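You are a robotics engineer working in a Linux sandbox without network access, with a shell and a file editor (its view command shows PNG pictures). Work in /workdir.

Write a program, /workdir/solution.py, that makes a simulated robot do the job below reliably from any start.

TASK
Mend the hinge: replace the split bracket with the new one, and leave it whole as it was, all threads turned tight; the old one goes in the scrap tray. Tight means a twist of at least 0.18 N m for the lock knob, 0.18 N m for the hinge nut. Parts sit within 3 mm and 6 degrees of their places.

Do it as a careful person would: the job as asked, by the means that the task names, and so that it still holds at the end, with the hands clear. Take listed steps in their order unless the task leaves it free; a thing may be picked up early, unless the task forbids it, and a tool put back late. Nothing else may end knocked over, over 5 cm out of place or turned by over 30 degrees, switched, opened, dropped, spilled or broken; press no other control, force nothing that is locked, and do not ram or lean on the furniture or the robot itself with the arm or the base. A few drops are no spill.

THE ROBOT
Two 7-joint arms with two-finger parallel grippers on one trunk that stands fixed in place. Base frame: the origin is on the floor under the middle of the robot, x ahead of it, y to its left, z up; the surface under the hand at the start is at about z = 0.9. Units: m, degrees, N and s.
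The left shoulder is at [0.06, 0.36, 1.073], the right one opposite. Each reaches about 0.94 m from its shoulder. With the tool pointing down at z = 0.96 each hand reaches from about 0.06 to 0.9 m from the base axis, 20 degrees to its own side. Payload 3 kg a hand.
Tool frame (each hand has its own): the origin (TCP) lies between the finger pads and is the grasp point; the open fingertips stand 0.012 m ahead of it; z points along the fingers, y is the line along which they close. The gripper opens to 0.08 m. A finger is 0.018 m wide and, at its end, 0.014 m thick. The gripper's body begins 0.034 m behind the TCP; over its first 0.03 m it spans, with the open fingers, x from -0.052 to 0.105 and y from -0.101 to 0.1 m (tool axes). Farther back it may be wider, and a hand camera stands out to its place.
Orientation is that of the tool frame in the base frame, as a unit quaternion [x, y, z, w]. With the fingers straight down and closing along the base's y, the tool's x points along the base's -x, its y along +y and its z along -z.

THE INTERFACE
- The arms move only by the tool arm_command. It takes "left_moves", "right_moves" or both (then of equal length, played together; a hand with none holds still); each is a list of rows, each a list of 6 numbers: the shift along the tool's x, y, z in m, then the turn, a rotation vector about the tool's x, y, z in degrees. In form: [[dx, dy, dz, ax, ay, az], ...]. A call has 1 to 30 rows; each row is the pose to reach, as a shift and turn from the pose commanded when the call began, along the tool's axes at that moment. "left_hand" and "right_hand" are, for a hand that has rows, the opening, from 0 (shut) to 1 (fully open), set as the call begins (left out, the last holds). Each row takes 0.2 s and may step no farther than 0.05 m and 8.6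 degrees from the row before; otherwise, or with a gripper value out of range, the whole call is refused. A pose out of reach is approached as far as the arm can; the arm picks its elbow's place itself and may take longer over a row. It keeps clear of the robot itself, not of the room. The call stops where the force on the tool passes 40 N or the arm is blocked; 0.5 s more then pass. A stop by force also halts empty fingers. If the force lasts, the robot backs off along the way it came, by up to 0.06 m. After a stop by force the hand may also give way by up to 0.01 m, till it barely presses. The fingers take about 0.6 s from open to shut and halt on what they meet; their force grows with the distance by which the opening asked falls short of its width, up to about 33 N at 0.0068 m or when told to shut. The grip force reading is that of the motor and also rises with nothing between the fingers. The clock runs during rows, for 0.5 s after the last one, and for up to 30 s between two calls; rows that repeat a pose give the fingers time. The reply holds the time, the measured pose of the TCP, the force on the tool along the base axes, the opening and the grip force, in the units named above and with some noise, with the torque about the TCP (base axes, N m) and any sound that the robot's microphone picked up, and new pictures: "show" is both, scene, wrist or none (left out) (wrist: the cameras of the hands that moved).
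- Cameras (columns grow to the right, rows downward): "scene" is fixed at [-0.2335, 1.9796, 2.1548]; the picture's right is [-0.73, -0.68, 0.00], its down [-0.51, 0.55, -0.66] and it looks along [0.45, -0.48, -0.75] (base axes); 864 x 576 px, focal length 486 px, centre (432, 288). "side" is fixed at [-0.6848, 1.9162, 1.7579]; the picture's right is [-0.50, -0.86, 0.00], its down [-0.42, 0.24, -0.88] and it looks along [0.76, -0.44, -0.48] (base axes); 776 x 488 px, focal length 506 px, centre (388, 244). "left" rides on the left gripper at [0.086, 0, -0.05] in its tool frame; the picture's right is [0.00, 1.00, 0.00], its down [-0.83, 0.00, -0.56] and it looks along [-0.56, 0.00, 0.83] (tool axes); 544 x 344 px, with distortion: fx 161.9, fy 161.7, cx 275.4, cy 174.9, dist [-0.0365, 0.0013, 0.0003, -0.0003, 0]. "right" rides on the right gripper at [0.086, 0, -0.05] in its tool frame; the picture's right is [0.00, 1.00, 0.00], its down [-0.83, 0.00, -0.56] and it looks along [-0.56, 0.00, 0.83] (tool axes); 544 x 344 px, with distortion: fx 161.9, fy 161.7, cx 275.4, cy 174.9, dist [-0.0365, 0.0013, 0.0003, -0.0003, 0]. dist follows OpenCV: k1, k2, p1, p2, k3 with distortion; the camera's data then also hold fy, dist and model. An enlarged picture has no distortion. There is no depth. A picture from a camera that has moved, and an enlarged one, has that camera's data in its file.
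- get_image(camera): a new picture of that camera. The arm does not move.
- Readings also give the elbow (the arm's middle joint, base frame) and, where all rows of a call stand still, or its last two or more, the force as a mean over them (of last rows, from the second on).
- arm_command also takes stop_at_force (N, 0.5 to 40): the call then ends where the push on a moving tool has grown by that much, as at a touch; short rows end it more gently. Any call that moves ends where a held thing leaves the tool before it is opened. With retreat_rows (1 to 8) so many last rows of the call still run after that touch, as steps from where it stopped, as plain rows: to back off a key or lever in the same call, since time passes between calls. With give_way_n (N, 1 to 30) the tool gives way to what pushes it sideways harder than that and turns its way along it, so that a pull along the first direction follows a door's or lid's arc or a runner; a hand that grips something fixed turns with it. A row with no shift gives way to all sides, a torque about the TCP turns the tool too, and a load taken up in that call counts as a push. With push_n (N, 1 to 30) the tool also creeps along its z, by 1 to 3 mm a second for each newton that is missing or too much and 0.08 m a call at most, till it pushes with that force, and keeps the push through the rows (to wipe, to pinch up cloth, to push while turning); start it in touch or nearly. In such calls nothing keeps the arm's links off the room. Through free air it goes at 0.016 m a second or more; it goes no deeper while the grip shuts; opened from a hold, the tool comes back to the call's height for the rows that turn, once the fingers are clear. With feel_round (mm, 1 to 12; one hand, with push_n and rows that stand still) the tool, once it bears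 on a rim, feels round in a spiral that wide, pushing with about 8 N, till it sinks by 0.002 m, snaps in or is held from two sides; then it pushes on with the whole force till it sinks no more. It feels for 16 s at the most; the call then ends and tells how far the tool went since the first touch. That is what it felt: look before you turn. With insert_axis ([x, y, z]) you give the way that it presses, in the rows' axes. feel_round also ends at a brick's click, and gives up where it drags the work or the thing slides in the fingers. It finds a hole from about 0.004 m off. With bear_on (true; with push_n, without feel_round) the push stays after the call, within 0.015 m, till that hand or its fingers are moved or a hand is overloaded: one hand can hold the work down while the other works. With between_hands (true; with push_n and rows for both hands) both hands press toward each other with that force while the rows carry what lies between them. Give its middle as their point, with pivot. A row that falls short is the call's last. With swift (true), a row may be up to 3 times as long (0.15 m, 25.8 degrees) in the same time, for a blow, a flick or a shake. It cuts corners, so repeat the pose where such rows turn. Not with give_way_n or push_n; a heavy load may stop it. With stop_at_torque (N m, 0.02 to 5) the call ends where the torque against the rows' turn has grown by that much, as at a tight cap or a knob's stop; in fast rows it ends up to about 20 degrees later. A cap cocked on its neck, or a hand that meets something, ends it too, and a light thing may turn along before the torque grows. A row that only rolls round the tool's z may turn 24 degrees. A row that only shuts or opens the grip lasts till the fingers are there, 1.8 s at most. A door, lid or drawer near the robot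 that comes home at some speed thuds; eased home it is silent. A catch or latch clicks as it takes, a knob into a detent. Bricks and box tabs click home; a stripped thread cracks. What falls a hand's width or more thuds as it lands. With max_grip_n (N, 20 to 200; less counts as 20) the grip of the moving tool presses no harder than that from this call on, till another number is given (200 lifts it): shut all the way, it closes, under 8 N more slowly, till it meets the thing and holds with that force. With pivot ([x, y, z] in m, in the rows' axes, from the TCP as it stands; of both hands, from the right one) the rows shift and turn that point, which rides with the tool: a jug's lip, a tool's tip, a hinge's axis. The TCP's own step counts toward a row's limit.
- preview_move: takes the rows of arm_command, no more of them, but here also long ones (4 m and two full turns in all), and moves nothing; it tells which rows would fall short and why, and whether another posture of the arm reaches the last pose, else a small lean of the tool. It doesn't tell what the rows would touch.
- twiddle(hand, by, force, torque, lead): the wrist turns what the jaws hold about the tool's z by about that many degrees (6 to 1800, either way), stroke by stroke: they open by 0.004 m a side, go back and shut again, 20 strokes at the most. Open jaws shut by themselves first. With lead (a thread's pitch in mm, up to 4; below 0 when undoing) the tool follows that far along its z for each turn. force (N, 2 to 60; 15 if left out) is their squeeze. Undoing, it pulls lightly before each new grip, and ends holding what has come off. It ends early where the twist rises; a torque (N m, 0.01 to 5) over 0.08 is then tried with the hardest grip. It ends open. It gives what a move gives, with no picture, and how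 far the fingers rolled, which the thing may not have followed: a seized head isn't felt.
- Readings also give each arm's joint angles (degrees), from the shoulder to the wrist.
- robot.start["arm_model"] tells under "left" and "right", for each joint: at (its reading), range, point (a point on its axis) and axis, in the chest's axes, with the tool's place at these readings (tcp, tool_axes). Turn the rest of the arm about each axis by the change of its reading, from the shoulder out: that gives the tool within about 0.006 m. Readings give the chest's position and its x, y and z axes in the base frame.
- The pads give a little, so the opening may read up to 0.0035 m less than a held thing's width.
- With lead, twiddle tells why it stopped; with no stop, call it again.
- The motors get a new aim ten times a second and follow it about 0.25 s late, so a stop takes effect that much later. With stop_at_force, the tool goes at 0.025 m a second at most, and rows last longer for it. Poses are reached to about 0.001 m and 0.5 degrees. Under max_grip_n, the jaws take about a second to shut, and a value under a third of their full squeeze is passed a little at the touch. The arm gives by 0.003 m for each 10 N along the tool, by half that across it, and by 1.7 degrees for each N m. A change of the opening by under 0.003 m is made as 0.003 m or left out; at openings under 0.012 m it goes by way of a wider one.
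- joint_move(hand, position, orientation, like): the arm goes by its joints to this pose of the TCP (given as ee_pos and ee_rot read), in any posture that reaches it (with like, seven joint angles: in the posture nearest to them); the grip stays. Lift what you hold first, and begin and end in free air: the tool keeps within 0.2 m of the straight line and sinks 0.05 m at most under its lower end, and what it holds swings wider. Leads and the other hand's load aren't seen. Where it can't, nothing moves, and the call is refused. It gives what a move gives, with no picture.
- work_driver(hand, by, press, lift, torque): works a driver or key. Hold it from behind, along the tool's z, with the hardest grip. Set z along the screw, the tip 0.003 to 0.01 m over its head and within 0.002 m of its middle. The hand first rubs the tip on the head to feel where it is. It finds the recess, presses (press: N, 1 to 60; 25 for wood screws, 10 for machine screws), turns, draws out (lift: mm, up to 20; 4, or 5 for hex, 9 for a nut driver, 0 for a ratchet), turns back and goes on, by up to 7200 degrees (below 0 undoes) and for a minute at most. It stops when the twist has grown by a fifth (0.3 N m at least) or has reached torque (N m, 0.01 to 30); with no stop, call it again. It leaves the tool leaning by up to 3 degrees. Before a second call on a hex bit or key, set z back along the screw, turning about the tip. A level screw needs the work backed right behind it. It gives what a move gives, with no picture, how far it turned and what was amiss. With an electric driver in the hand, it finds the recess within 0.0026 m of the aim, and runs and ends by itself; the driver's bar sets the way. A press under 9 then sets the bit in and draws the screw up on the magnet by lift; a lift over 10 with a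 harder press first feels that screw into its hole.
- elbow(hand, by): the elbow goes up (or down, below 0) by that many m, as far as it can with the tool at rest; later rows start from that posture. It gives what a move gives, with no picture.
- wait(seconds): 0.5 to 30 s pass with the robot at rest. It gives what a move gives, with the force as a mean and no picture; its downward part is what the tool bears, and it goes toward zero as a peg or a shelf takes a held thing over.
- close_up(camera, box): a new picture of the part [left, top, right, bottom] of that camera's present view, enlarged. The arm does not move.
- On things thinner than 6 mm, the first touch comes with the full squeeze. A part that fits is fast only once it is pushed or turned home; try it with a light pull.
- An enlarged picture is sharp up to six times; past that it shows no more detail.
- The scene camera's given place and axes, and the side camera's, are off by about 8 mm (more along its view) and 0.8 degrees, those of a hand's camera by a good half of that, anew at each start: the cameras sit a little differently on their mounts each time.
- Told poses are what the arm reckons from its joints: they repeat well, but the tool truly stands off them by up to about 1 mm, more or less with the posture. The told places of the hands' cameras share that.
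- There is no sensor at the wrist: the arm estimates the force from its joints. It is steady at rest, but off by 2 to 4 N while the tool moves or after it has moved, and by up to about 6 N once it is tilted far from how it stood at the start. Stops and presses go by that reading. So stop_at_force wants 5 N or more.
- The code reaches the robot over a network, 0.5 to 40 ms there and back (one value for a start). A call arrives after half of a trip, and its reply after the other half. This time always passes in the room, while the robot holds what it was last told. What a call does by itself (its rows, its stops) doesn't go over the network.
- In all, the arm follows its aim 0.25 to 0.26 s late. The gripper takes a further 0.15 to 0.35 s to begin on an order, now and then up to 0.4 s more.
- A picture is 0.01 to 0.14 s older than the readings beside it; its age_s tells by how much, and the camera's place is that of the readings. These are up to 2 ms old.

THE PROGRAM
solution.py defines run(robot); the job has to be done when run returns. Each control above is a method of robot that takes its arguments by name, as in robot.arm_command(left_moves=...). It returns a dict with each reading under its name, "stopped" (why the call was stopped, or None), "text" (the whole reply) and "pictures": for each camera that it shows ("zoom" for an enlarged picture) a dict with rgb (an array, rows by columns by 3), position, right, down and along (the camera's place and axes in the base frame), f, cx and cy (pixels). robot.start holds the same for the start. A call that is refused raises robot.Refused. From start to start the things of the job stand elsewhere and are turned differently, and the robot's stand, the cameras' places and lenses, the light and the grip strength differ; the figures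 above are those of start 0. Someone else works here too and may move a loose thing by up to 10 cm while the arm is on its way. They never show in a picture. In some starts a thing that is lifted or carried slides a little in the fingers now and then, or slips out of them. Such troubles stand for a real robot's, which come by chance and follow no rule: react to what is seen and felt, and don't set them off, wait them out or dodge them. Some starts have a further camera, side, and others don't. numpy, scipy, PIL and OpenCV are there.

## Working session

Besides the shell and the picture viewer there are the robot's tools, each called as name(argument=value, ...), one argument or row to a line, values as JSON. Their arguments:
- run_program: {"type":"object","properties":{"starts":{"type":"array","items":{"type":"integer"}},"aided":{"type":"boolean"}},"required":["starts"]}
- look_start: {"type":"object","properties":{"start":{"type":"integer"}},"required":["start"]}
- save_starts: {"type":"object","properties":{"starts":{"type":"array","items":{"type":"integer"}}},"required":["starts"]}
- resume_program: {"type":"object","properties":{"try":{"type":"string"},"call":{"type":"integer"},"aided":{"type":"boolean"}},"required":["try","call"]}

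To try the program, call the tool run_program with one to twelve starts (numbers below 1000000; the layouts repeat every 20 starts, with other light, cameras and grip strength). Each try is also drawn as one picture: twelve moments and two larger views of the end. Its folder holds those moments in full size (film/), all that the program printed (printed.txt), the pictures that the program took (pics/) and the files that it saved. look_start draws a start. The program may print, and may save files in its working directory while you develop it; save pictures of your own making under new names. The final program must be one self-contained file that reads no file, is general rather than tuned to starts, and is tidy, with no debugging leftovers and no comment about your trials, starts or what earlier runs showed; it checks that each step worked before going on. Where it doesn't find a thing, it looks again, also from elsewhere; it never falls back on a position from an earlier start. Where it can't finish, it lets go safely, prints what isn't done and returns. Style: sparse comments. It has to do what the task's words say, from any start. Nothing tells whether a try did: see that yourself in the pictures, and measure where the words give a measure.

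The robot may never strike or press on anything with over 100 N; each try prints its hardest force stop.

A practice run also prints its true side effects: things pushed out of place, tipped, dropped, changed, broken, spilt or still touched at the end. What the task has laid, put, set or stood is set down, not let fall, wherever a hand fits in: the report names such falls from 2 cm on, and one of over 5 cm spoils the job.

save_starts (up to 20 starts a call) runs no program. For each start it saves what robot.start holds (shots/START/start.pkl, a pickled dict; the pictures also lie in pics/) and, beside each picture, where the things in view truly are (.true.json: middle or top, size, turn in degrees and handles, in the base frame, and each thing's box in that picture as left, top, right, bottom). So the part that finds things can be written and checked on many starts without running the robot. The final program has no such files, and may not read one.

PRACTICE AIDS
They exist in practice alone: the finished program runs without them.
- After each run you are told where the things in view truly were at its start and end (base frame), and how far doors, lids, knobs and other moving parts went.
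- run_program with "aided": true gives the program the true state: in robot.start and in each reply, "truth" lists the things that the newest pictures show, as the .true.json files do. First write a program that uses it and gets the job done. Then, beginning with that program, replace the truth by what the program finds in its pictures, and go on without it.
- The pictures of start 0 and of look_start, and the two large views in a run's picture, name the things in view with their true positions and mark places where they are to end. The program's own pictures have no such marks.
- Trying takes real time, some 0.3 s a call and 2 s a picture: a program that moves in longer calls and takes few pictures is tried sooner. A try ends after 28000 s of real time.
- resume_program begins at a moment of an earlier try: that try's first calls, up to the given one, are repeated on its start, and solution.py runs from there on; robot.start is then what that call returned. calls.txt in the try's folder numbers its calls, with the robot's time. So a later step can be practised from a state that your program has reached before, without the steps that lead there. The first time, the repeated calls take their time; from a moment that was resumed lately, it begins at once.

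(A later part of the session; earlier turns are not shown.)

```bash
cd /workdir; wc solution.py; cat src/c_job.py
```

```text
 1484  8731 72291 solution.py


# The job

NUDGES = [at(), at(), at(0.0015), at(-0.0015), at(y=0.0015), at(y=-0.0015), at(yaw=0.8), at(yaw=-0.8)]
SHIFTS = sorted(((np.hypot(x, y) / 0.05 + extra, at(x, y), yaw)
                 for x in np.arange(-0.4, 0.41, 0.02) for y in np.arange(-0.26, 0.1, 0.02)
                 for yaw, extra in ((0, 0), (90, 1), (270, 1), (180, 1.5))), key=lambda item: item[0])
TOO_HARD = 8
CALIBRATION = ((0, 0, 0.18, 0), (0, 0.04, 0.14, 0), (0, 0.12, 0.12, -20), (0, 0.12, 0.095, 0),
               (90, 0.05, 0.13, 0), (180, 0.12, 0.095, 0), (180, 0.05, 0.13, 0), (180, 0, 0.16, 0))


def places_round(centre, hinge):
    places = [then(hinge, at(x, y)) for x in np.arange(-0.48, 0.61, 0.18) for y in (-0.1, 0.1)]
    return sorted(places, key=lambda place: apart(place, centre))


class Job:
    def __init__(self, robot):
        self.arms = Arm(robot, 'right', -1), Arm(robot, 'left', 1)
        self.nuts = [Part('inner hinge nut', NUT, at(STUDS[1], 0, NUT_SEAT), at(0.225, 0.125, yaw=-90)),
                     Part('outer hinge nut', NUT, at(STUDS[2], 0, NUT_SEAT), at(0.225, 0.085, yaw=-90))]
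        self.knob = Part('lock knob', KNOB, at(z=NUT_SEAT), at(0.29, 0.105, yaw=-90))
        self.cheek = Part('hinge cheek', CHEEK, at(z=0.07), at(0, 0.147))
        self.handle = Part('handle arm', HANDLE, at(z=0.053), at(-0.06, 0.148))
        self.spacer = Part('spacer block', SPACER, at(0.087, 0, 0.048), at(0.172, 0.115, yaw=-90))
        self.ring = Part('friction ring', RING, at(z=0.048), at(-0.085, 0.085, yaw=-90))
        self.old = Part('split bracket', SPLIT_BRACKET, at(z=0.02), at(0, -0.09))
        self.new = Part('new bracket', BRACKET, at(z=0.02), at(0.25, 0.11))
        self.tray = Part('scrap tray', TRAY)
        self.stack = [self.ring, self.spacer, self.handle, self.cheek, self.knob, *self.nuts]
        self.parts = [self.old, self.new, *self.stack]
        self.blocked, self.barred, self.strays = [], [], {}
        self.steps = [('find the hinge', self.find_hinge, ()),
                      *[(f'find the {part.name}', self.find, (part,)) for part in (self.new, self.tray)],
                      *[(f'take off the {part.name}', self.move, (part, self.spots, self.lay_aside))
                        for part in (*self.nuts[::-1], self.knob, self.cheek, self.spacer, self.handle, self.ring)],
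                      ('scrap the split bracket', self.scrap, (self.old,)),
                      ('gather the parts that fell', self.gather, ()),
                      *[(f'fit the {part.name}', self.move, (part, self.seats, self.fit))
                        for part in (self.new, *self.stack)]]

    def run(self):
        try:
            while self.steps:
                _, step, arguments = self.steps[0]
                self.persist(step, *arguments)
                self.steps.pop(0)
        except Unfinished as reason:
            print(f'Stopped: {reason}. Not done: ' + ', '.join(name for name, *_ in self.steps) + '.')
        else:
            print('The hinge is mended and the split bracket lies in the scrap tray.')
        self.clear_hands()

    def persist(self, step, *arguments):
        trouble = None
        for _ in range(9):
            try:
                self.free_hand()
                return step(*arguments)
            except Mishap as mishap:
                trouble = mishap
        raise Unfinished(trouble)

    def free_hand(self):
        arm = self.arm
        if arm.shut and not arm.load:
            arm.grip(arm.width + 0.012)
        if arm.wound:
            arm.rest()
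        if arm.load:
            self.lay_aside(arm.load)

    def clear_hands(self):
        for arm in sorted(self.arms, key=lambda arm: arm is not self.arm):
            try:
                self.persist(arm.rest)
            except Unfinished as reason:
                print(f"The {arm.name} hand had to let go where it was: {reason}.")
                with suppress(Mishap):
                    arm.abandon()

    def use(self, arm):
        for other in self.arms:
            if other is not arm or other.wound or other.swivel > 120:
                other.rest()
        self.arm = arm
        return arm

    def use_for(self, pose):
        return self.use(max(self.arms, key=lambda arm: min(arm.spare_reach(pose), 0.06) + 0.01 * (arm is self.arm)))

    # Finding things

    def views(self, centre, hinge):
        """The pictures from ever farther round the centre."""
        for place in [centre, *places_round(centre, hinge)]:
            pose = at(*place[:2], BENCH + 0.24)
            arm = self.use_for(pose)
            arm.travel(pose + at(yaw=bearing(arm.shoulder, pose)))
            yield arm.see()

    def find_hinge(self):
        for view in chain([arm.first_view for arm in self.arms], self.views(at(0.55), at(0.55, yaw=90))):
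            nuts = [pose for score, pose in sweep(view, NUT, BENCH + NUT_SEAT, 0.4) if score > 0.6]
            for near, far in permutations(nuts, 2):
                if abs(apart(near, far) - STUDS[1]) > 0.006:
                    continue
                hinge = at(*(2 * near - far)[:2], BENCH, bearing(near, far))
                score, knob = search([view], KNOB, [then(hinge, self.knob.seat)], 0.01, 36, 0.001)[0]
                if score > 0.5 and all(self.calibrate(arm, hinge) for arm in self.arms):
                    for part in (self.old, *self.stack):
                        part.pose = self.seat(part)
                    self.knob.pose[3] = knob[3]
                    return
        raise Unfinished("the hinge wasn't found")

    def calibrate(self, arm, hinge):
        """Sees the two nuts from all round, which tells how the camera sits and where this arm finds the hinge."""
        self.use(arm)
        arm.mount, arm.hinge = np.zeros(6), hinge
        across = wrap(2 * hinge[3] + 180) / 2
        views, sightings = [], []
        for turn, back, height, pitch in CALIBRATION:
            centre = then(arm.hinge, at(np.mean(STUDS[1:]), 0, NUT_SEAT + NUT.height))
            camera = then(at(*centre[:3], across - turn * arm.side), at(-back, 0, height, 0, pitch))
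            arm.travel(then(camera, at(*DOWN @ -CAMERA_PLACE)))
            reach = 0.028 if len(sightings) < 2 else 0.02
            views.append(arm.see(np.vstack([NUT.corners(then(arm.hinge, nut.seat), reach) for nut in self.nuts])))
            sightings += sight_nuts(views[-1], arm.hinge, reach)
            if sightings:
                arm.mount, arm.hinge, _ = solve_mount(sightings, arm.hinge)
        for view in views:
            view.remount(arm.mount)
        sightings = [sighting for view in views for sighting in sight_nuts(view, arm.hinge, 0.004)]
        if len(sightings) < 6:
            return False
        arm.mount, arm.hinge, misfit = solve_mount(sightings, arm.hinge)
        arm.first_view.remount(arm.mount)
        return misfit < 0.002

    def find(self, part):
        for guess in self.guesses(part):
            pose = self.examine(part, *guess)
            if pose is not None:
                break
        else:
            raise Unfinished(f"the {part.name} wasn't found")
        if part.shape.repeat == 180 and part.pose is not None and abs(wrap(pose[3] - part.pose[3])) > 90:
            pose = then(pose, at(yaw=180))
        part.pose, part.lost = pose, False

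    def guesses(self, part):
        """Where to look, how far round and turned: where the part last was, or in the first pictures, then afresh."""
        shape, hinge, pool, tried = part.shape, self.arm.hinge, [], []
        if part.pose is None:
            views = chain([arm.first_view for arm in self.arms], self.views(hinge, hinge))
        else:
            middle = then(part.pose, shape.middle)
            yield level(part.pose, max(part.pose[2], hinge[2])), 0.035, 24
            if part.lost:
                yield from ((then(place, -shape.middle), 0.015, 6) for place in places_round(middle, hinge))
            views = self.views(middle, hinge)
        for view in views:
            pool += sweep(view, shape, hinge[2], 0.4 if part.pose is None else 0.25)
            if view is self.arms[0].first_view:
                continue
            fresh = (pose for score, pose in sorted(pool, key=lambda item: -item[0])
                     if score > MATCH and self.vacant(part, pose) and all(apart(pose, p) > 0.015 for p in tried))
            for pose in islice(fresh, 1 if part.lost else 2):
                tried.append(pose)
                yield pose, 0.015, 6

    def examine(self, part, guess, reach, turn):
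        """The part's pose near the guess, or None. A lost part may have rolled on and may lie any way up."""
        if not part.lost:
            return next(self.survey(part, guess, reach, turn, 0, MATCH + 0.15), None)
        rough = islice(self.survey(part, guess, reach, turn, ROLLING, MATCH - 0.05), 2)
        return next((pose for near in rough for pose in self.survey(part, near, 0.01, 4, 0.012, MATCH + 0.05)), None)

    def survey(self, part, guess, reach, turn, tumble, least):
        """The part's likely poses in three views: lying like the guess within reach of it, any way up within tumble."""
        shape = part.shape
        middle = at(*shape.corners(guess).mean(0))
        above = raised(middle, TRAVEL + shape.length / 4)
        arm = self.use_for(above)
        bench = arm.hinge[2]
        poses = [raised(guess, z) for z in np.arange(bench, guess[2] + 0.022, 0.004)]
        points = np.vstack([shape.corners(pose, max(tumble, reach)) for pose in poses])
        views, told = [], []
        for side in (-100, 0, 100):
            arm.travel(at(*above[:3], arm.easy_yaw(above) + side))
            views.append(arm.see(points))
        fits = fit_free(views, shape, poses, reach, 36 if shape.round else turn, 0.001, roll=5)
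        if tumble:
            fits += self.tumbled_fits(part, views, raised(middle, bench), tumble, fits)
        for score, pose in sorted(fits, key=lambda item: -item[0]):
            if tilt(pose) < (20 if shape.lead else 3):
                pose = level(pose, bench if abs(pose[2] - bench) < 0.003 else None)
            fresh = score > least and all(apart(pose, other) > 0.02 for other in told)
            if fresh and max(view.tinted(shape, pose) for view in views) > 0.4 and self.vacant(part, pose):
                told.append(pose)
                yield pose

    def tumbled_fits(self, part, views, centre, reach, level_fits):
        """Scored poses at any attitude round a centre on the bench, and the ways to rest that lie near the best."""
        shape, bench = part.shape, centre[2]
        columns = [part_box(shape, twin.pose, max) + at(0, 0, 0.1, 0, 0.004, 0.004) for twin in self.twins(part)]
        fits = fit_any(views, shape, search_space(views, shape, centre, reach, self.obstacles(part) + columns))
        low = [pose for _, pose in sorted(fits + level_fits, key=lambda item: -item[0])
               if abs(shape.lowest(pose) - bench) < 0.012 and self.vacant(part, pose + at(z=0.005))]
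        for pose in [pose for pose in low if abs(tilt(pose) - 90) > 70][:4]:
            fits += [fit_resting(views, shape, flat) for flat in shape.flat_poses(pose, bench)]
        if shape is NUT:
            fits += [fit_on_rim(views, shape, pose, bench) for pose in low[:3]]
        if not shape.lead and apart(centre, then(self.seat(part), shape.middle)) < 0.02:
            fits.append(fit_resting(views, shape, self.seat(part)))
        return fits

    def twins(self, part):
        return [other for other in self.parts if other.shape is part.shape and other is not part]

    def vacant(self, part, pose):
        """Whether the part can be there: not sunk into the bench, the stand or the tray, nor where another is."""
        shape, hinge = part.shape, self.arm.hinge
        if shape.lowest(pose) < hinge[2] - 0.003:
            return False
        points = placed(pose, shape.edges[:, :3])
        if inside(points, boxes_at(hinge, STAND), -0.003).mean() > 0.1:
            return False
        if part.lost and inside(points, boxes_at(self.tray.pose, TRAY_WALLS), 0.001).mean() > 0.15:
            return False
        if any(apart(shape.corners(pose).mean(0), twin.pose) < 0.012 for twin in self.twins(part)):
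            return False
        others = [(other.shape, other.pose) for other in self.parts if other is not part and other.pose is not None]
        gaps = [placed(pose, np.array([0, 0, shape.height * share])) - placed(p, np.array([0, 0, s.height * share]))
                for s, p in others for share in (0.5, 1)]
        return not any(np.linalg.norm(gap / [0.012, 0.012, 0.005]) < 1 for gap in gaps)

    # Planning

    def seat(self, part):
        return then(self.arm.hinge, part.seat)

    def obstacles(self, *ignored):
        return (boxes_at(self.arm.hinge, STAND) + boxes_at(level(self.tray.pose), TRAY_WALLS)
                + [part_box(part.shape, part.pose, max) for part in self.parts if part not in ignored])

    def strain(self, arm, tool, opening, obstacles):
        """How awkward it is for the arm to have its hand there."""
        reach, wrist = arm.spare_reach(raised(tool, TRAVEL)), abs(wrap(tool[3] - arm.easy_yaw(tool)))
        if reach < -0.01 or wrist > 160 or apart(then(tool, at(z=0.21)), arm.shoulder) < 0.2:
            return np.inf
        hand = boxes_at(tool, hand_boxes(opening))
        gap = room(hand, obstacles)
        if room(hand[4:], boxes_at(arm.hinge, arm.facing(GROUND))) < 0:
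            return np.inf
        blocked = sum(apart(tool, pose) < 0.012 and np.abs(wrap(tool - pose)[3:]).max() < 10 for pose in self.blocked)
        return (30 * max(0.07 - reach, 0) + wrist / 400 + max(wrist - 135, 0) / 20 + abs(tool[4]) / 15
                + 600 * max(0.007 - gap, 0) + TOO_HARD * (gap < 0.001) + 4 * blocked)

    def best_goal(self, arm, part, hold, opening, goals, obstacles):
        best = np.inf, None
        for cost, goal in goals:
            if cost >= best[0]:
                break
            spare = at(z=0.004 * (goal[2] < arm.hinge[2] + 0.002))
            cost += self.strain(arm, then(goal, inverse(hold)) - spare, opening, obstacles)
            best = min(best, (cost, goal), key=lambda item: item[0])
        return best

    def choose_goal(self, part, goals):
        arm = self.arm
        _, goal = self.best_goal(arm, part, arm.hold, part.opening, goals(arm, part), self.obstacles(part))
        if goal is None:
            self.barred.clear()
            raise Mishap(f'no place for the {part.name}')
        return goal

    def grips(self, arm, part):
        """The ways to take the part: cost, tool and the grip in the part's frame, which is None if it has tumbled."""
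        shape, lean = part.shape, tilt(part.pose)
        if shape.round and lean > 25:
            heading = bearing(at(), axes(part.pose)[:, 2])
            for pitch, turn in product(TILTS, range(0, 360, 15 if lean > 165 else 180)):
                yield 0, tool_on_rim(shape, part.pose, heading + turn, pitch), None
< truncated lines 290-445 >
... * (shift + at(yaw=turn)), -middle)

    def unscrew(self, part):
        arm, climb = self.arm, part.shape.lead * STROKE / 360
        position = arm.aim[:3].copy()
        risen = part.pose[2] - self.seat(part)[2]
        for _ in range(16):
            position[2] += climb * (risen < THREAD + 0.001)
            risen += climb
            arm.stroke(position, STROKE, 0)
            if arm.width < 0.02 or risen > THREAD - 0.001 and arm.pulls_free():
                return
            arm.stroke(position, -STROKE, part.opening)
        part.lost = True
        raise Mishap(f"the {part.name} doesn't come off")

    def clear_height(self, part):
        return max(box[2] for box in self.obstacles(part)) + 0.008

    def lift(self, part):
        """Draws the load straight up: off the studs, or a little off the bench."""
        arm = self.arm
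        pose = arm.load_pose()
        low = part.shape.corners(pose)[:, 2].min()
        rise = self.clear_height(part) - low if low > arm.hinge[2] + 0.015 else 0.035
        top = arm.aim[2] + max(rise, 0.002)
        for force in (15, 15, 20, 25):
            if arm.go_to_height(top, settle=1, stop_at_force=force):
                return
            arm.go(np.r_[arm.pose[:2], arm.pose[2] - 0.001, arm.aim[3:]])
        self.let_go(part)
        part.lost = True
        raise Mishap(f'the {part.name} is stuck')

    def bring(self, part, goal, height):
        """Carries the load level over everything, to this height over the goal."""
        arm, clear = self.arm, self.clear_height(part)
        here = then(arm.aim, arm.hold)
        if apart(here, goal) > 0.01 or abs(arm.tool_for(goal)[3] - arm.aim[3]) > 5:
            if here[2] < clear - 0.001:
                arm.go(arm.tool_for(level(here, clear)))
            arm.go(arm.tool_for(level(goal, clear)))
        arm.go(arm.tool_for(level(goal, height)), settle=2)

    def line_up(self, part, goal, height):
        self.bring(part, goal, height)
        if not self.arm.check_hold():
            raise Mishap(f'the {part.name} hangs askew')
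        self.arm.go_exactly(self.arm.tool_for(level(goal, height)))

    def press(self, goal, force):
        """Lowers the load till it bears, going along where it is led aside; gives its height over the goal."""
        arm = self.arm
        tool = arm.tool_for(goal)
        for _ in range(5):
            before = arm.pose[2]
            arm.go(tool - at(z=0.004), stop_at_force=force)
            if arm.pose[2] < tool[2] + 0.0015 or arm.pose[2] > before - 0.0005:
                break
            tool[:2] = arm.pose[:2]
            arm.go(np.r_[tool[:2], arm.aim[2:]])
        gap = arm.pose[2] - tool[2]
        if arm.aim[2] < arm.pose[2] - 0.0006:
            arm.go_to_height(arm.pose[2])
        return gap

    def let_go(self, part):
        arm = self.arm
        part.pose, arm.load = arm.load_pose(), None
        arm.grip(part.opening)
        self.back_off(part)

    def back_off(self, part):
        self.arm.go_to_height(max(part_box(part.shape, part.pose, max)[2] + 0.03, self.arm.aim[2] + 0.02), settle=2)

    def lay_aside(self, part):
        arm = self.arm
        for _ in range(5):
            spot = self.choose_goal(part, self.spots)
            here, there = (then(inverse(arm.hinge), pose) for pose in (arm.load_pose(), spot))
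            if abs(here[1]) < 0.03 and part.shape.lead:
                self.bring(part, then(arm.hinge, at(here[0], there[1], 0, here[3])), self.clear_height(part))
            self.bring(part, spot, spot[2] + 0.035)
            seen = not part.lost and arm.check_hold()
            arm.go(arm.tool_for(spot + at(z=0.035)))
            overhang = max(spot[2] + least_rise(arm.aim[4]) - arm.tool_for(spot)[2], 0)
            gap = self.press(spot, 7)
            if -0.003 < gap < 0.006 + overhang or not seen and gap < 0.03:
                self.let_go(part)
                part.lost = not seen
                return self.confirm(part, spot) if seen else self.persist(self.find, part)
            self.barred.append(part_box(part.shape, spot, max))
        raise Mishap(f'no room for the {part.name}')

    def confirm(self, part, goal, reach=0.008, turn=4):
        """Finds out where a part that was let go at the goal has come to rest."""
        part.pose = goal
        pose = self.sight(part, reach, turn)
        if pose is None:
            self.persist(self.find, part)
        else:
            part.pose = pose

    def scrap(self, part):
        self.find(self.tray)
        self.move(part, self.tray_places, self.lay_in_tray)
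        self.find(self.tray)
        corners = placed(inverse(self.tray.pose), part.shape.corners(part.pose))
        if (np.abs(corners) > [TRAY.length / 2, TRAY.width / 2, 0.04]).any():
            raise Mishap(f"the {part.name} isn't in the tray")

    def lay_in_tray(self, part):
        goal = self.choose_goal(part, self.tray_places)
        self.line_up(part, goal, goal[2] + 0.035)
        if self.press(goal, 7) > 0.006:
            raise Mishap(f"the {part.name} doesn't reach the tray's floor")
        self.let_go(part)
        self.confirm(part, goal)

    def fit(self, part):
        arm, shape = self.arm, part.shape
        seat = self.choose_goal(part, self.seats)
        if shape.lead:
            self.tighten(part, self.start_thread(part, seat))
        else:
            for nudge in NUDGES:
                self.line_up(part, then(seat, nudge), arm.hinge[2] + STUD_TOP + 0.005)
                if self.press(then(seat, nudge), shape.push) < 0.007:
                    break
                self.lift(part)
            else:
                raise Mishap(f"the {part.name} doesn't go onto its studs")
            self.let_go(part)
        self.confirm(part, seat, 0.0025, 36 if shape.lead else 4)
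        miss = then(inverse(self.seat(part)), part.pose)
        if np.linalg.norm(miss[:3]) > 0.003 or np.abs(miss[3 + shape.round:]).max() > 3:
            raise Mishap(f"the {part.name} isn't seated")
        self.note_seat(part)

    def start_thread(self, part, seat):
        """Turns the fastener onto its stud till it holds against a pull; gives where it went on."""
        arm, lead = self.arm, part.shape.lead
        for nudge in NUDGES[:6]:
            goal = at(*then(seat, nudge)[:2], seat[2] + THREAD, arm.easy_yaw(seat) + STROKE / 2 + arm.hold[3])
            self.line_up(part, goal, arm.hinge[2] + STUD_TOP + 0.005)
            gap = self.press(goal, part.shape.push)
            if gap < 0.003:
                start = level(then(arm.aim, arm.hold), goal[2] + gap - 0.001)
                turns = np.linspace(0, STROKE, 33)[1:]
                arm.follow([arm.tool_for(start - at(z=lead * turn / 360, yaw=turn)) for turn in turns])
                if not arm.pulls_free():
                    part.pose, arm.load = level(start, goal[2]), None
                    return start
            self.lift(part)
        raise Mishap(f"the {part.name} doesn't take the thread")

    def tighten(self, part, start):
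        """Runs the fastener down. The felt twist is noisy: it has to be far over the mark, or over it twice."""
        arm, shape = self.arm, part.shape
        home = at(*start[:2], arm.hinge[2] + part.seat[2] + shape.rise)[:3]
        left = THREAD - shape.lead * STROKE / 360
        part.lost, twists = True, [0]
        for _ in range(20):
            back = 36 * round((arm.easy_yaw(home) + STROKE / 2 - arm.aim[3]) / 36)
            arm.stroke(home + [0, 0, max(left, 0)], back, part.opening)
            yaw, end = arm.aim[3], max(left - shape.lead * STROKE / 360, 0)
            free = arm.stroke(home + [0, 0, end], -STROKE, 0, stop_at_torque=0.3)
            left -= shape.lead * (yaw - arm.aim[3]) / 360
            if arm.width < 0.02:
                break
            twists.append(arm.twist(part.opening) if left < (-0.0005 if free else 0.0025) else 0)
            if min(twists[-2:]) > TIGHT + 0.07 or twists[-1] > 3 * TIGHT:
                return self.back_off(part)
        arm.grip(part.opening)
        raise Mishap(f"the {part.name} doesn't come tight")

    # After a fall

    def put_off(self, part):
        """Leaves a part that fell close beside the hinge till the stand is bare, and keeps the way to it free."""
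        low = part.shape.lowest(part.pose) < self.arm.hinge[2] + 0.018
        stacked = part is not self.old and apart(self.old.pose, self.seat(self.old)) < 0.01
        if low and stacked and part not in self.strays:
            self.strays[part] = self.lane(part, self.obstacles(*self.parts))
            return True
        return False

    def gather(self):
        while self.strays:
            part = max(self.strays, key=lambda part: part_box(part.shape, part.pose, max)[2])
            part.lost = True
            self.move(part, self.spots, self.lay_aside)

    def lane(self, part, obstacles):
        """The hanging boxes that the hand and the part need to get the part out from among these obstacles."""
        choice = self.choose_grip(part, self.spots, obstacles)
        if choice:
            return boxes_at(choice[1], hand_boxes(max(part.shape.grips.values()) + 0.012))
        *_, tool, way = self.choose_rake(part, obstacles)
        return [box + way * share for share in (0, 0.5, 1)
                for box in (part_box(part.shape, part.pose, min), *boxes_at(tool, hand_boxes(0)))]

    def make_room(self, part):
        """Takes one step toward a part that no hand fits round: moves what is in the way, or else the part."""
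        seat = self.seat(part)
        if apart(part.pose, seat) < 0.008 and part.shape.lowest(part.pose) > seat[2] - 0.008:
            self.gather()
            self.blocked.clear()
            part.lost = True
            return
        loose = [other for other in self.parts if other is not part and not other.lost
                 and other.shape.lowest(other.pose) < BENCH + 0.003]
        lane = self.strays[part] = self.lane(part, self.obstacles(part, *loose))
        for other in loose:
            in_way = room(lane, [part_box(other.shape, other.pose, max)]) < 0.004
            if in_way and self.choose_grip(other, self.spots, self.obstacles(other)):
                part.lost = True
                return self.move(other, self.spots, self.lay_aside)
        self.rake(part)

    def choose_rake(self, part, obstacles):
        """The cost, arm, tool and way to drag the part clear of the stand, or to topple it off its side."""
        shape, hinge, lean = part.shape, self.arm.hinge, tilt(part.pose)
        middle = at(*shape.corners(part.pose).mean(0))
        across = then(inverse(hinge), middle)[1]
        short = (0.095 if shape.round else 0.122) - abs(across)
        ahead = axes(hinge)[:, 1] * np.sign(across * short)
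        way = at(*ahead * max(abs(short), 0.03 if lean > 45 else 0.015))
        if lean > 45:
            rim = placed(part.pose, shape.edges[:, :3])
            leverage = rim @ (0.5 * ahead + [0, 0, 1]) - 0.05 * np.abs(shape.edges[:, 0] - shape.middle[0])
            points = [rim[leverage.argmax()] - 0.005 * ahead]
        else:
            pose = then(part.pose, at(yaw=(hinge[3] - part.pose[3]) * shape.round))
            points = [placed(pose, np.array([x, side * (width / 2 - 0.007), shape.height]))
                      for x, width in shape.grips.items() for side in (-1, 0, 1)]
        options = []
        for arm, point, turn, pitch in product(self.arms, points, (0, 180), TILTS):
            corner = -np.sign(pitch) if pitch else np.cos(np.radians(turn)) * (lean > 45)
            tool = then(at(*point, bearing(at(), way) + turn, pitch), at(0.009 * corner, 0, 0.012))
            strain = max(self.strain(arm, tool + way * share, 0, obstacles) for share in (0, 0.5, 1))
            options.append((strain + 20 * apart(point, middle), arm, tool, way))
        return min(options, key=lambda item: item[0])

    def rake(self, part):
        """Presses the shut fingertips on the part and drags it."""
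        cost, arm, tool, way = self.choose_rake(part, self.obstacles(part))
        if cost > 2 * TOO_HARD:
            raise Unfinished(f'the {part.name} lies out of reach')
        self.approach(arm, tool)
        part.lost = True
        arm.go_exactly(tool + at(z=0.025), opening=0, step=0.02)
        if not any(arm.go(tool - at(z=0.006), stop_at_force=7) or arm.pose[2] < tool[2] + 0.008 for _ in range(3)):
            self.blocked.append(tool)
            raise Mishap(f'the fingers met something over the {part.name}')
        shares = np.r_[0, 0, 0, np.linspace(0, 1, min(int(np.linalg.norm(way) / 0.006) + 2, 26))]
        arm.follow([arm.aim + way * share for share in shares], push_n=11, stop_at_force=20)
        part.pose = part.pose + way
        arm.go_to_height(TRAVEL)
        arm.grip(0.05)

    def turn_up(self, part, tool):
        """Carries a round part that has tumbled to a wide spot, as it lies, and rolls it upright there."""
        arm, shape = self.arm, part.shape
        part.opening, part.lost = shape.grips[0] + 0.012, True
        arm.go_exactly(tool + at(z=0.045), opening=part.opening, step=0.02)
        self.close_on(part, tool, shape.grips[0])
        attitude = then(inverse(tool), part.pose)
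        arm.load, arm.hold = part, then(inverse(tool), level(tool, shape.lowest(part.pose)))
        arm.go_to_height(arm.aim[2] + 0.035)
        spot = self.choose_goal(part, self.wide_spots)
        self.bring(part, spot, spot[2] + 0.02)
        self.press(spot, 7)
        arm.load, part.pose = None, then(arm.aim, attitude)
        self.barred.append(at(*spot[:2], BENCH + 0.05, 0, 0.04, 0.04))
        for _ in range(2):
            self.roll(part)
        self.barred.pop()
        arm.grip(part.opening)
        arm.go_to_height(TRAVEL)

    def roll(self, part):
        """Turns a round part toward upright by one stroke of the wrist; the fingers keep it from rolling off."""
        arm, shape, bench = self.arm, part.shape, self.arm.hinge[2]
        up = axes(part.pose)[:, 2] @ axes(level(arm.aim))
        lean = wrap(np.degrees(np.arctan2(up[0], up[2])) - 15) + 15
        if abs(lean) < 25:
            return
        start = np.clip(lean, *PITCHES)
        end = np.clip(start - lean, *PITCHES)
        arm.grip(shape.grips[0] + 0.007)
        part.pose[2] += bench - shape.lowest(part.pose)
        arm.go(tool_on_rim(shape, part.pose, arm.aim[3], start))
        arm.grip(0)
        if abs(arm.width - shape.grips[0]) > 0.005:
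            self.barred.pop()
            raise Mishap(f'the fingers missed the {part.name}')
        attitude = then(inverse(arm.aim), part.pose)
        arm.go(arm.aim + at(z=0.015))
        arm.go(arm.aim + at(z=0.005, pitch=end - start))
        spare = min(shape.lowest(then(arm.aim, attitude)), arm.aim[2] - least_rise(end)) - bench
        arm.go(arm.aim - at(z=spare), step=0.01)
        part.pose = then(arm.aim, attitude)


def run(robot):
    Job(robot).run()
```

```bash
cd /workdir; ls runs/017_start207; ls runs/017_start207/film; ls runs/017_start207/pics | wc -l; grep -v -E "^[0-9]+ [0-9.]+ s (arm_command|close_up)$" runs/017_start207/calls.txt | head; for d in runs/017_*; do echo $d $(tail -1 $d/calls.txt) closeups=$(grep -c close_up $d/calls.txt); done
```

```text
calls.txt
film
film.png
pics
printed.txt
solution.py
00_0s.png
01_38s.png
02_87s.png
03_134s.png
04_192s.png
05_273s.png
06_426s.png
07_590s.png
08_768s.png
09_901s.png
10_1053s.png
11_1189s.png
342
49 66.9 s get_image
64 89.6 s get_image
79 112.2 s get_image
96 141.4 s get_image
98 146.8 s get_image
102 157.0 s get_image
104 162.4 s get_image
307 534.1 s joint_move
runs/017_start200 601 938.8 s arm_command closeups=108
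runs/017_start201 632 979.5 s arm_command closeups=116
runs/017_start202 621 978.9 s arm_command closeups=108
runs/017_start203 659 1005.5 s arm_command closeups=119
runs/017_start204 600 961.1 s arm_command closeups=108
runs/017_start205 669 1041.0 s arm_command closeups=130
runs/017_start206 657 1038.3 s arm_command closeups=127
runs/017_start207 756 1188.8 s arm_command closeups=160
runs/017_start208 592 926.5 s arm_command closeups=108
runs/017_start209 654 1022.2 s arm_command closeups=129
```

View /workdir/runs/017_start207/film.png

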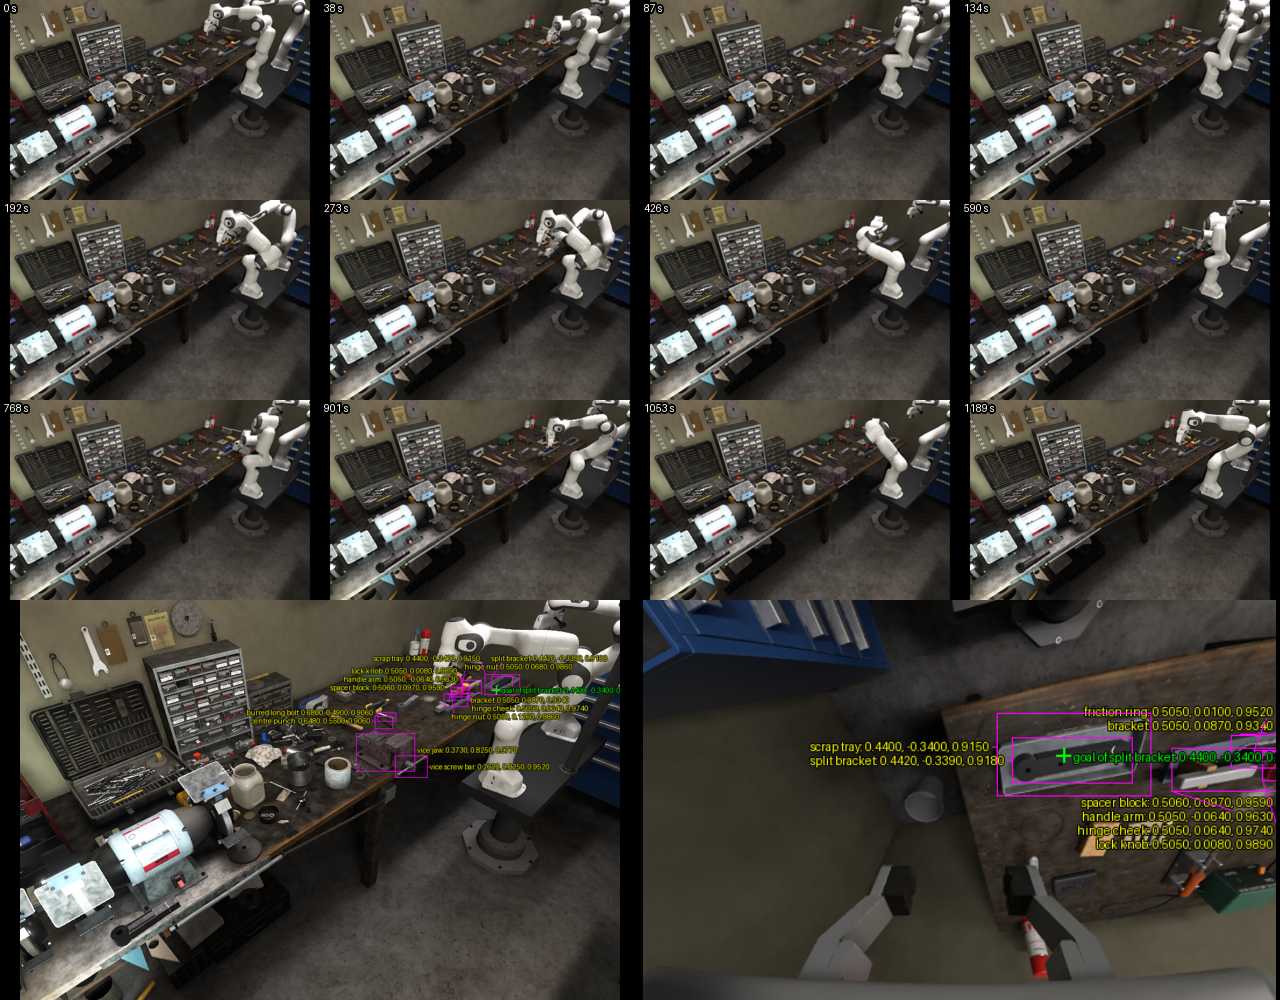

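```bash
cd /workdir; ls runs/017_start207/pics | head -20; cat runs/017_start207/pics/$(ls runs/017_start207/pics | grep json | sed -n 30p); for s in 200 203 205 206 207 209; do echo; echo $s; awk '{printf "%s", ($4=="close_up")?"C":($4=="arm_command")?".":($4=="get_image")?"G":"J"}' runs/017_start$s/calls.txt; echo; done
```

```text
000_left.json
000_left.png
000_right.json
000_right.png
000_scene.json
000_scene.png
000_side.json
000_side.png
005_zoom.json
005_zoom.png
007_zoom.json
007_zoom.png
009_zoom.json
009_zoom.png
012_zoom.json
012_zoom.png
015_zoom.json
015_zoom.png
018_zoom.json
018_zoom.png
{"position": [0.225, -0.1347, 1.1598], "right": [0.1483, 0.989, -0.0026], "down": [0.8164, -0.121, 0.5647], "along": [0.5582, -0.0858, -0.8253], "f": 428.7, "cx": 272.8, "cy": 289.7, "age_s": 0.14}
200
...C.C.C.C..C.C..C.C....C.C.C.C..C.C..C.C.C.C.C...C.C.C..C...C.....................C.....C....C..C...C.....................C.....C....C.....C...C.....................C....C....C..C...C....C..C....C..C...C....C..C....C..C...C....C..C....C..C...C....C...C....C....C.C.C.C...C....C..C......C..C.C.C...C...C....C...C.......C....C...C....C...C.......C..C...C....C...C.......C..C...C....C...C.......C..C...C....C...C......C..C...C....C...C..........................................C..C...C....C...C............................................C..C...C....C...C............................................C...

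203
...C.C.C.C..C.C..C.C....C.C.C.C..C.C..C.C.C.C.C..C.C.C..C.C.C.G...C.C.C..C...C.......................C.....C....C..C...C.......................C.....C....C.....C...C.....................C....C....C..C...C....C...C....C..C...C....C...C....C..C...C....C..C....C..C..C....C..C....C....C.C.C.C...C....C..C.....C..C.C.C...C...C....C...C....C...C...C....C...C.......C..C...C....C...C......C..C..C....C...C.......C..C...C....C...C......C..C...C....C...C.......C..C..C....C...C..........................................C..C...C....C...C..................................................................C..C...C....C...C............................................C...

205
...C.C.C.C..C.C..C.C....C.C.C.C..C.C..C.C....C.C.C...J.C.C.C..C...C........................C......C....C..C...C........................C......C.C.C..C.C.C.C...C....C...C....C..C...C......................C.....C......C..C...C....C..C....C..C.C....C..C....C..C...C....C...C....C..C..C....C..C....C..C.C.C.C...C....C..C......C..C.C.C.C...C....C...C.....C....C...C....C...C.......C..C...C....C...C.......C..C...C....C...C.......C..C...C....C...C......C..C..C.......C.C.C..C.C.C.C...C....C...C.......C..C...C....C...C..............................C...C...C....C...C............................................C..C...C....C...C............................................C...

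206
...C.C.C.C..C.C..C.C....C.C.C.C..C.C..C.C.C.C.C...C.C.C..C...C........................C......C....C..C..C........................C......C....C..C..C......................C.....C......C..C...C....C..C....C..C..C....C..C......C..C...C....C..C....C..C...C....C..C....C..C.C.C.C...C.......C.C.C.C.C.C..C.C.C.C...C....C..C......C..C.C.C..J.C...C....C...C.......C..C...C....C...C......C..C...C....C...C.......C..C...C....C...C.......C..C...C....C...C.......C..C...C....C...C...............................C...C...C..C.C.C..C.C.C.C...C....C...C............................................C..C...C....C...C.......................................................C...

207
...C.C.C.C..C.C..C.C....C.C.C.C..C.C..C.C.C.C.C.G.C.C.C..C.C.C.G..C.C.C.C.C.C.G.C.C.C..C.C.C...G.G...G.G.C.C.C...C.C.C..C.C.......................C.....C....C..C..C.......................C......C....C.....C...C.....................C....C....C..C...C....C..C....C....C...C....C...C....C..C...C....C..C......J...C....C..C...C....C.C....C..C...C....C..C....C....C.C.C.C...C....C...C......C..C.C.C...C...C....C...C.......C..C...C....C...C.......C..C...C....C...C.......C..C...C....C...C.......C..C...C....C...C.......C..C..C....C...C...............................C..C...C..C.C.C..C.C.C.C...C.......C.C.C..C.C.C.C...C....C....C.C.C..C.C.C.C.C....C...C............................................C..C...C....C...C............................................C...

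209
...C.C.C.C..C.C..C.C....C.C.C.C..C.C..C.C.C.C.C..C.C.C...C.C.C.G.C.C.C.C.C.C.G.C.C.C....C.C.C.G..C.C.C...C.C.C..C...C......................C.....C....C..C...C......................C.....C....C.....C...C.....................C....C....C..C...C....C..C....C..C...C....C..C....C..C...C....C...C....C....C...C....C...C....C....C.C.C.C...C....C..C......C..C.C.C....C...C....C...C.......C..C...C....C...C......C.....C...C....C...C......C..C...C....C...C......C....C...C....C...C......C..C...C....C...C...............................C.....C...C....C...C............................................C..C...C....C...C............................................C...
```

```bash
cd /workdir; sed -n 288,450p src/c_job.py
```

```text
                yield 0, tool_on_rim(shape, part.pose, heading + turn, pitch), None
        elif lean < 45:
            step, on_stud = np.gcd(shape.repeat, 180) if shape.repeat else 15, self.on_stud(part)
            for pitch, (rank, along), turn in product(TILTS, enumerate(shape.grips), range(0, 360, step)):
                grip = at(along, 0, shape.rise, turn, pitch)
                tool = tool_on(part.pose, grip)
                stroke_fits = abs(wrap(tool[3] - arm.easy_yaw(tool) + STROKE / 2)) < step / 2 + 0.1
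                if not on_stud or stroke_fits and not pitch:
                    yield 0.5 * rank, tool, grip

    def choose_grip(self, part, goals, obstacles):
        """The arm, its tool, the grip and whether that suits the goal; None if no hand fits round the part."""
        shape, best = part.shape, (np.inf, None)
        for arm in self.arms:
            places = list(islice(goals(arm, part), 12))
            for rank, tool, grip in self.grips(arm, part):
                along, _, _, turn, pitch, _ = at() if grip is None else grip
                opening = shape.grips[along] + 0.012
                here, there = self.strain(arm, tool, opening, obstacles), TOO_HARD
                hole_hidden = along < -0.04 and turn == 0 and goals == self.seats
                cost = here + rank + 0.6 * (arm is not self.arm) + 3.5 * hole_hidden
                if here < TOO_HARD and cost < best[0]:
                    if grip is not None:
                        hold = inverse(grip - at(yaw=turn * (shape.lead > 0)))
                        there = min(self.best_goal(arm, part, hold, opening, places, obstacles)[0], TOO_HARD)
                        there += TOO_HARD * (pitch != 0 or along < -0.1)
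                    best = min(best, (cost + there, (arm, tool, grip, there < TOO_HARD)), key=lambda item: item[0])
        return best[1]

    def on_stud(self, part):
        seat = self.seat(part)
        return part.shape.lead > 0 and apart(part.pose, seat) < 0.005 and abs(part.pose[2] - seat[2] - 0.002) < 0.005

    def spots(self, arm, part):
        """Free places on the bench beside the stand, with their costs, nearest to the part's own spot first."""
        shape, obstacles, in_lanes = part.shape, self.obstacles(part) + self.barred, []
        lanes = [box for other, lane in self.strays.items() if other is not part for box in lane]
        lanes += [part_box(other.shape, then(arm.hinge, arm.facing(other.spot)), min)
                  for other in (self.cheek, self.handle) if other is not part and other.pose[2] > BENCH + 0.04]
        for cost, shift, turn in SHIFTS:
            if turn == 180 and shape.repeat == 360:
                continue
            spot = then(part.spot + shift, shape.middle, at(yaw=turn), -shape.middle)
            x, y, _ = shape.corners(spot).T
            if x.min() > -0.26 and x.max() < 0.44 and y.min() > -0.135 and y.max() < 0.175:
                pose = then(arm.hinge, arm.facing(spot))
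                outside_tray = np.abs(then(inverse(self.tray.pose), pose)[:2]) > [TRAY.length / 2, TRAY.width / 2]
                if not outside_tray.any() or room([part_box(shape, pose, min)], obstacles) < 0.01:
                    continue
                if lanes and room(lanes, [part_box(shape, pose, max)]) < 0.008:
                    in_lanes.append((cost + 2 * TOO_HARD, pose))
                else:
                    yield cost, pose
        yield from in_lanes

    def wide_spots(self, arm, part):
        """The spots with room for the hand to lean both ways."""
        obstacles = self.obstacles(part)
        for cost, spot in self.spots(arm, part):
            tools = (then(spot, at(x, 0, least_rise(pitch), 0, pitch)) for pitch in PITCHES for x in (-0.015, 0.015))
            if all(self.strain(arm, tool, part.opening, obstacles) < TOO_HARD for tool in tools):
                yield cost, spot

    def tray_places(self, arm, part):
        return [(0, then(self.tray.pose, at(z=0.004, yaw=turn), -part.shape.middle)) for turn in (0, 180)]

    def seats(self, arm, part):
        turns = range(0, 360, 30) if part.shape.lead else [0]
        return [(0, then(arm.hinge, part.seat, at(yaw=turn))) for turn in turns]

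    # Handling

    def move(self, part, goals, deliver):
        for _ in range(12):
            if part.lost:
                self.find(part)
            choice = self.choose_grip(part, goals, self.obstacles(part))
            if not choice:
                if self.put_off(part):
                    return
                self.make_room(part)
                continue
            arm, tool, grip, suits = choice
            self.approach(arm, tool)
            if grip is None:
                self.turn_up(part, tool)
                continue
            self.take(part, grip)
            if suits or goals == self.spots:
                return deliver(part)
            self.lay_aside(part)
        raise Unfinished(f'no good grip on the {part.name}')

    def approach(self, arm, tool):
        """Travels over the tool's pose, which counts as blocked where the arm doesn't get there."""
        self.use(arm)
        self.blocked.append(tool)
        arm.travel(raised(tool, TRAVEL))
        self.blocked.pop()

    def sight(self, part, reach, turn=4):
        """Sees the part where it is believed to be; None, and the part counts as lost, where it isn't there."""
        view = self.arm.see(part.shape.corners(part.pose, reach + 0.004))
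        score, pose = fit_flat(view, part.shape, part.pose, reach, turn)
        part.lost = score < MATCH - 0.05 or apart(pose, part.pose) > reach
        return None if part.lost else pose

    def take(self, part, grip):
        arm, shape = self.arm, part.shape
        width = shape.grips[grip[0]]
        part.opening = width + 0.012
        if shape.round:
            turn = at(yaw=grip[3] - grip[3] % shape.repeat if shape.repeat else grip[3])
            part.pose, part.seat, grip = then(part.pose, turn), then(part.seat, turn), grip - turn
        for reach in (0.012, 0.005):
            pose = self.sight(part, reach, 12 if shape is KNOB else 4)
            if pose is None:
                raise Mishap(f"the {part.name} isn't where it was")
            part.pose = pose
            tool = tool_on(pose, grip)
            if reach > 0.01:
                over = max(part_box(shape, pose, max)[2] + 0.025, arm.hinge[2] + 0.045)
                arm.go_exactly(raised(tool, over), opening=part.opening, step=0.02)
        self.note_seat(part)
        self.close_on(part, tool, width)
        arm.load, arm.hold = part, inverse(grip)
        self.strays.pop(part, None)
        self.lift(part)
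        if not arm.check_hold():
            raise Mishap(f'the {part.name} hangs askew')

    def close_on(self, part, tool, width):
        arm = self.arm
        arm.go(raised(tool, arm.aim[2]))
        if not any(arm.go(tool, stop_at_force=8) or arm.pose[2] < tool[2] + 0.002 for _ in range(2)):
            self.blocked.append(tool)
            part.lost = True
            raise Mishap(f'the fingers met something at the {part.name}')
        if self.on_stud(part):
            self.unscrew(part)
        else:
            arm.grip(0)
        if abs(arm.width - width) > 0.004:
            arm.grip(part.opening)
            self.blocked.append(tool)
            part.lost = True
            raise Mishap(f'the fingers missed the {part.name}')

    def note_seat(self, part):
        """Refines where this arm finds the hinge, from a part that sits on its studs."""
        arm = self.arm
        miss = part.pose - self.seat(part)
        if np.linalg.norm(miss[:3]) < 0.003 and part is not self.handle:
            middle = at(part.seat[0]) + part.shape.middle
            turn = wrap(miss[3]) if part.shape.length > 0.1 else 0
            shift = (then(part.pose, part.shape.middle) - then(arm.hinge, middle)) * [1, 1, 0, 0, 0, 0]
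            arm.hinge = then(then(arm.hinge, middle) + 0.35 * (shift + at(yaw=turn)), -middle)

    def unscrew(self, part):
        arm, climb = self.arm, part.shape.lead * STROKE / 360
        position = arm.aim[:3].copy()
        risen = part.pose[2] - self.seat(part)[2]
        for _ in range(16):
```

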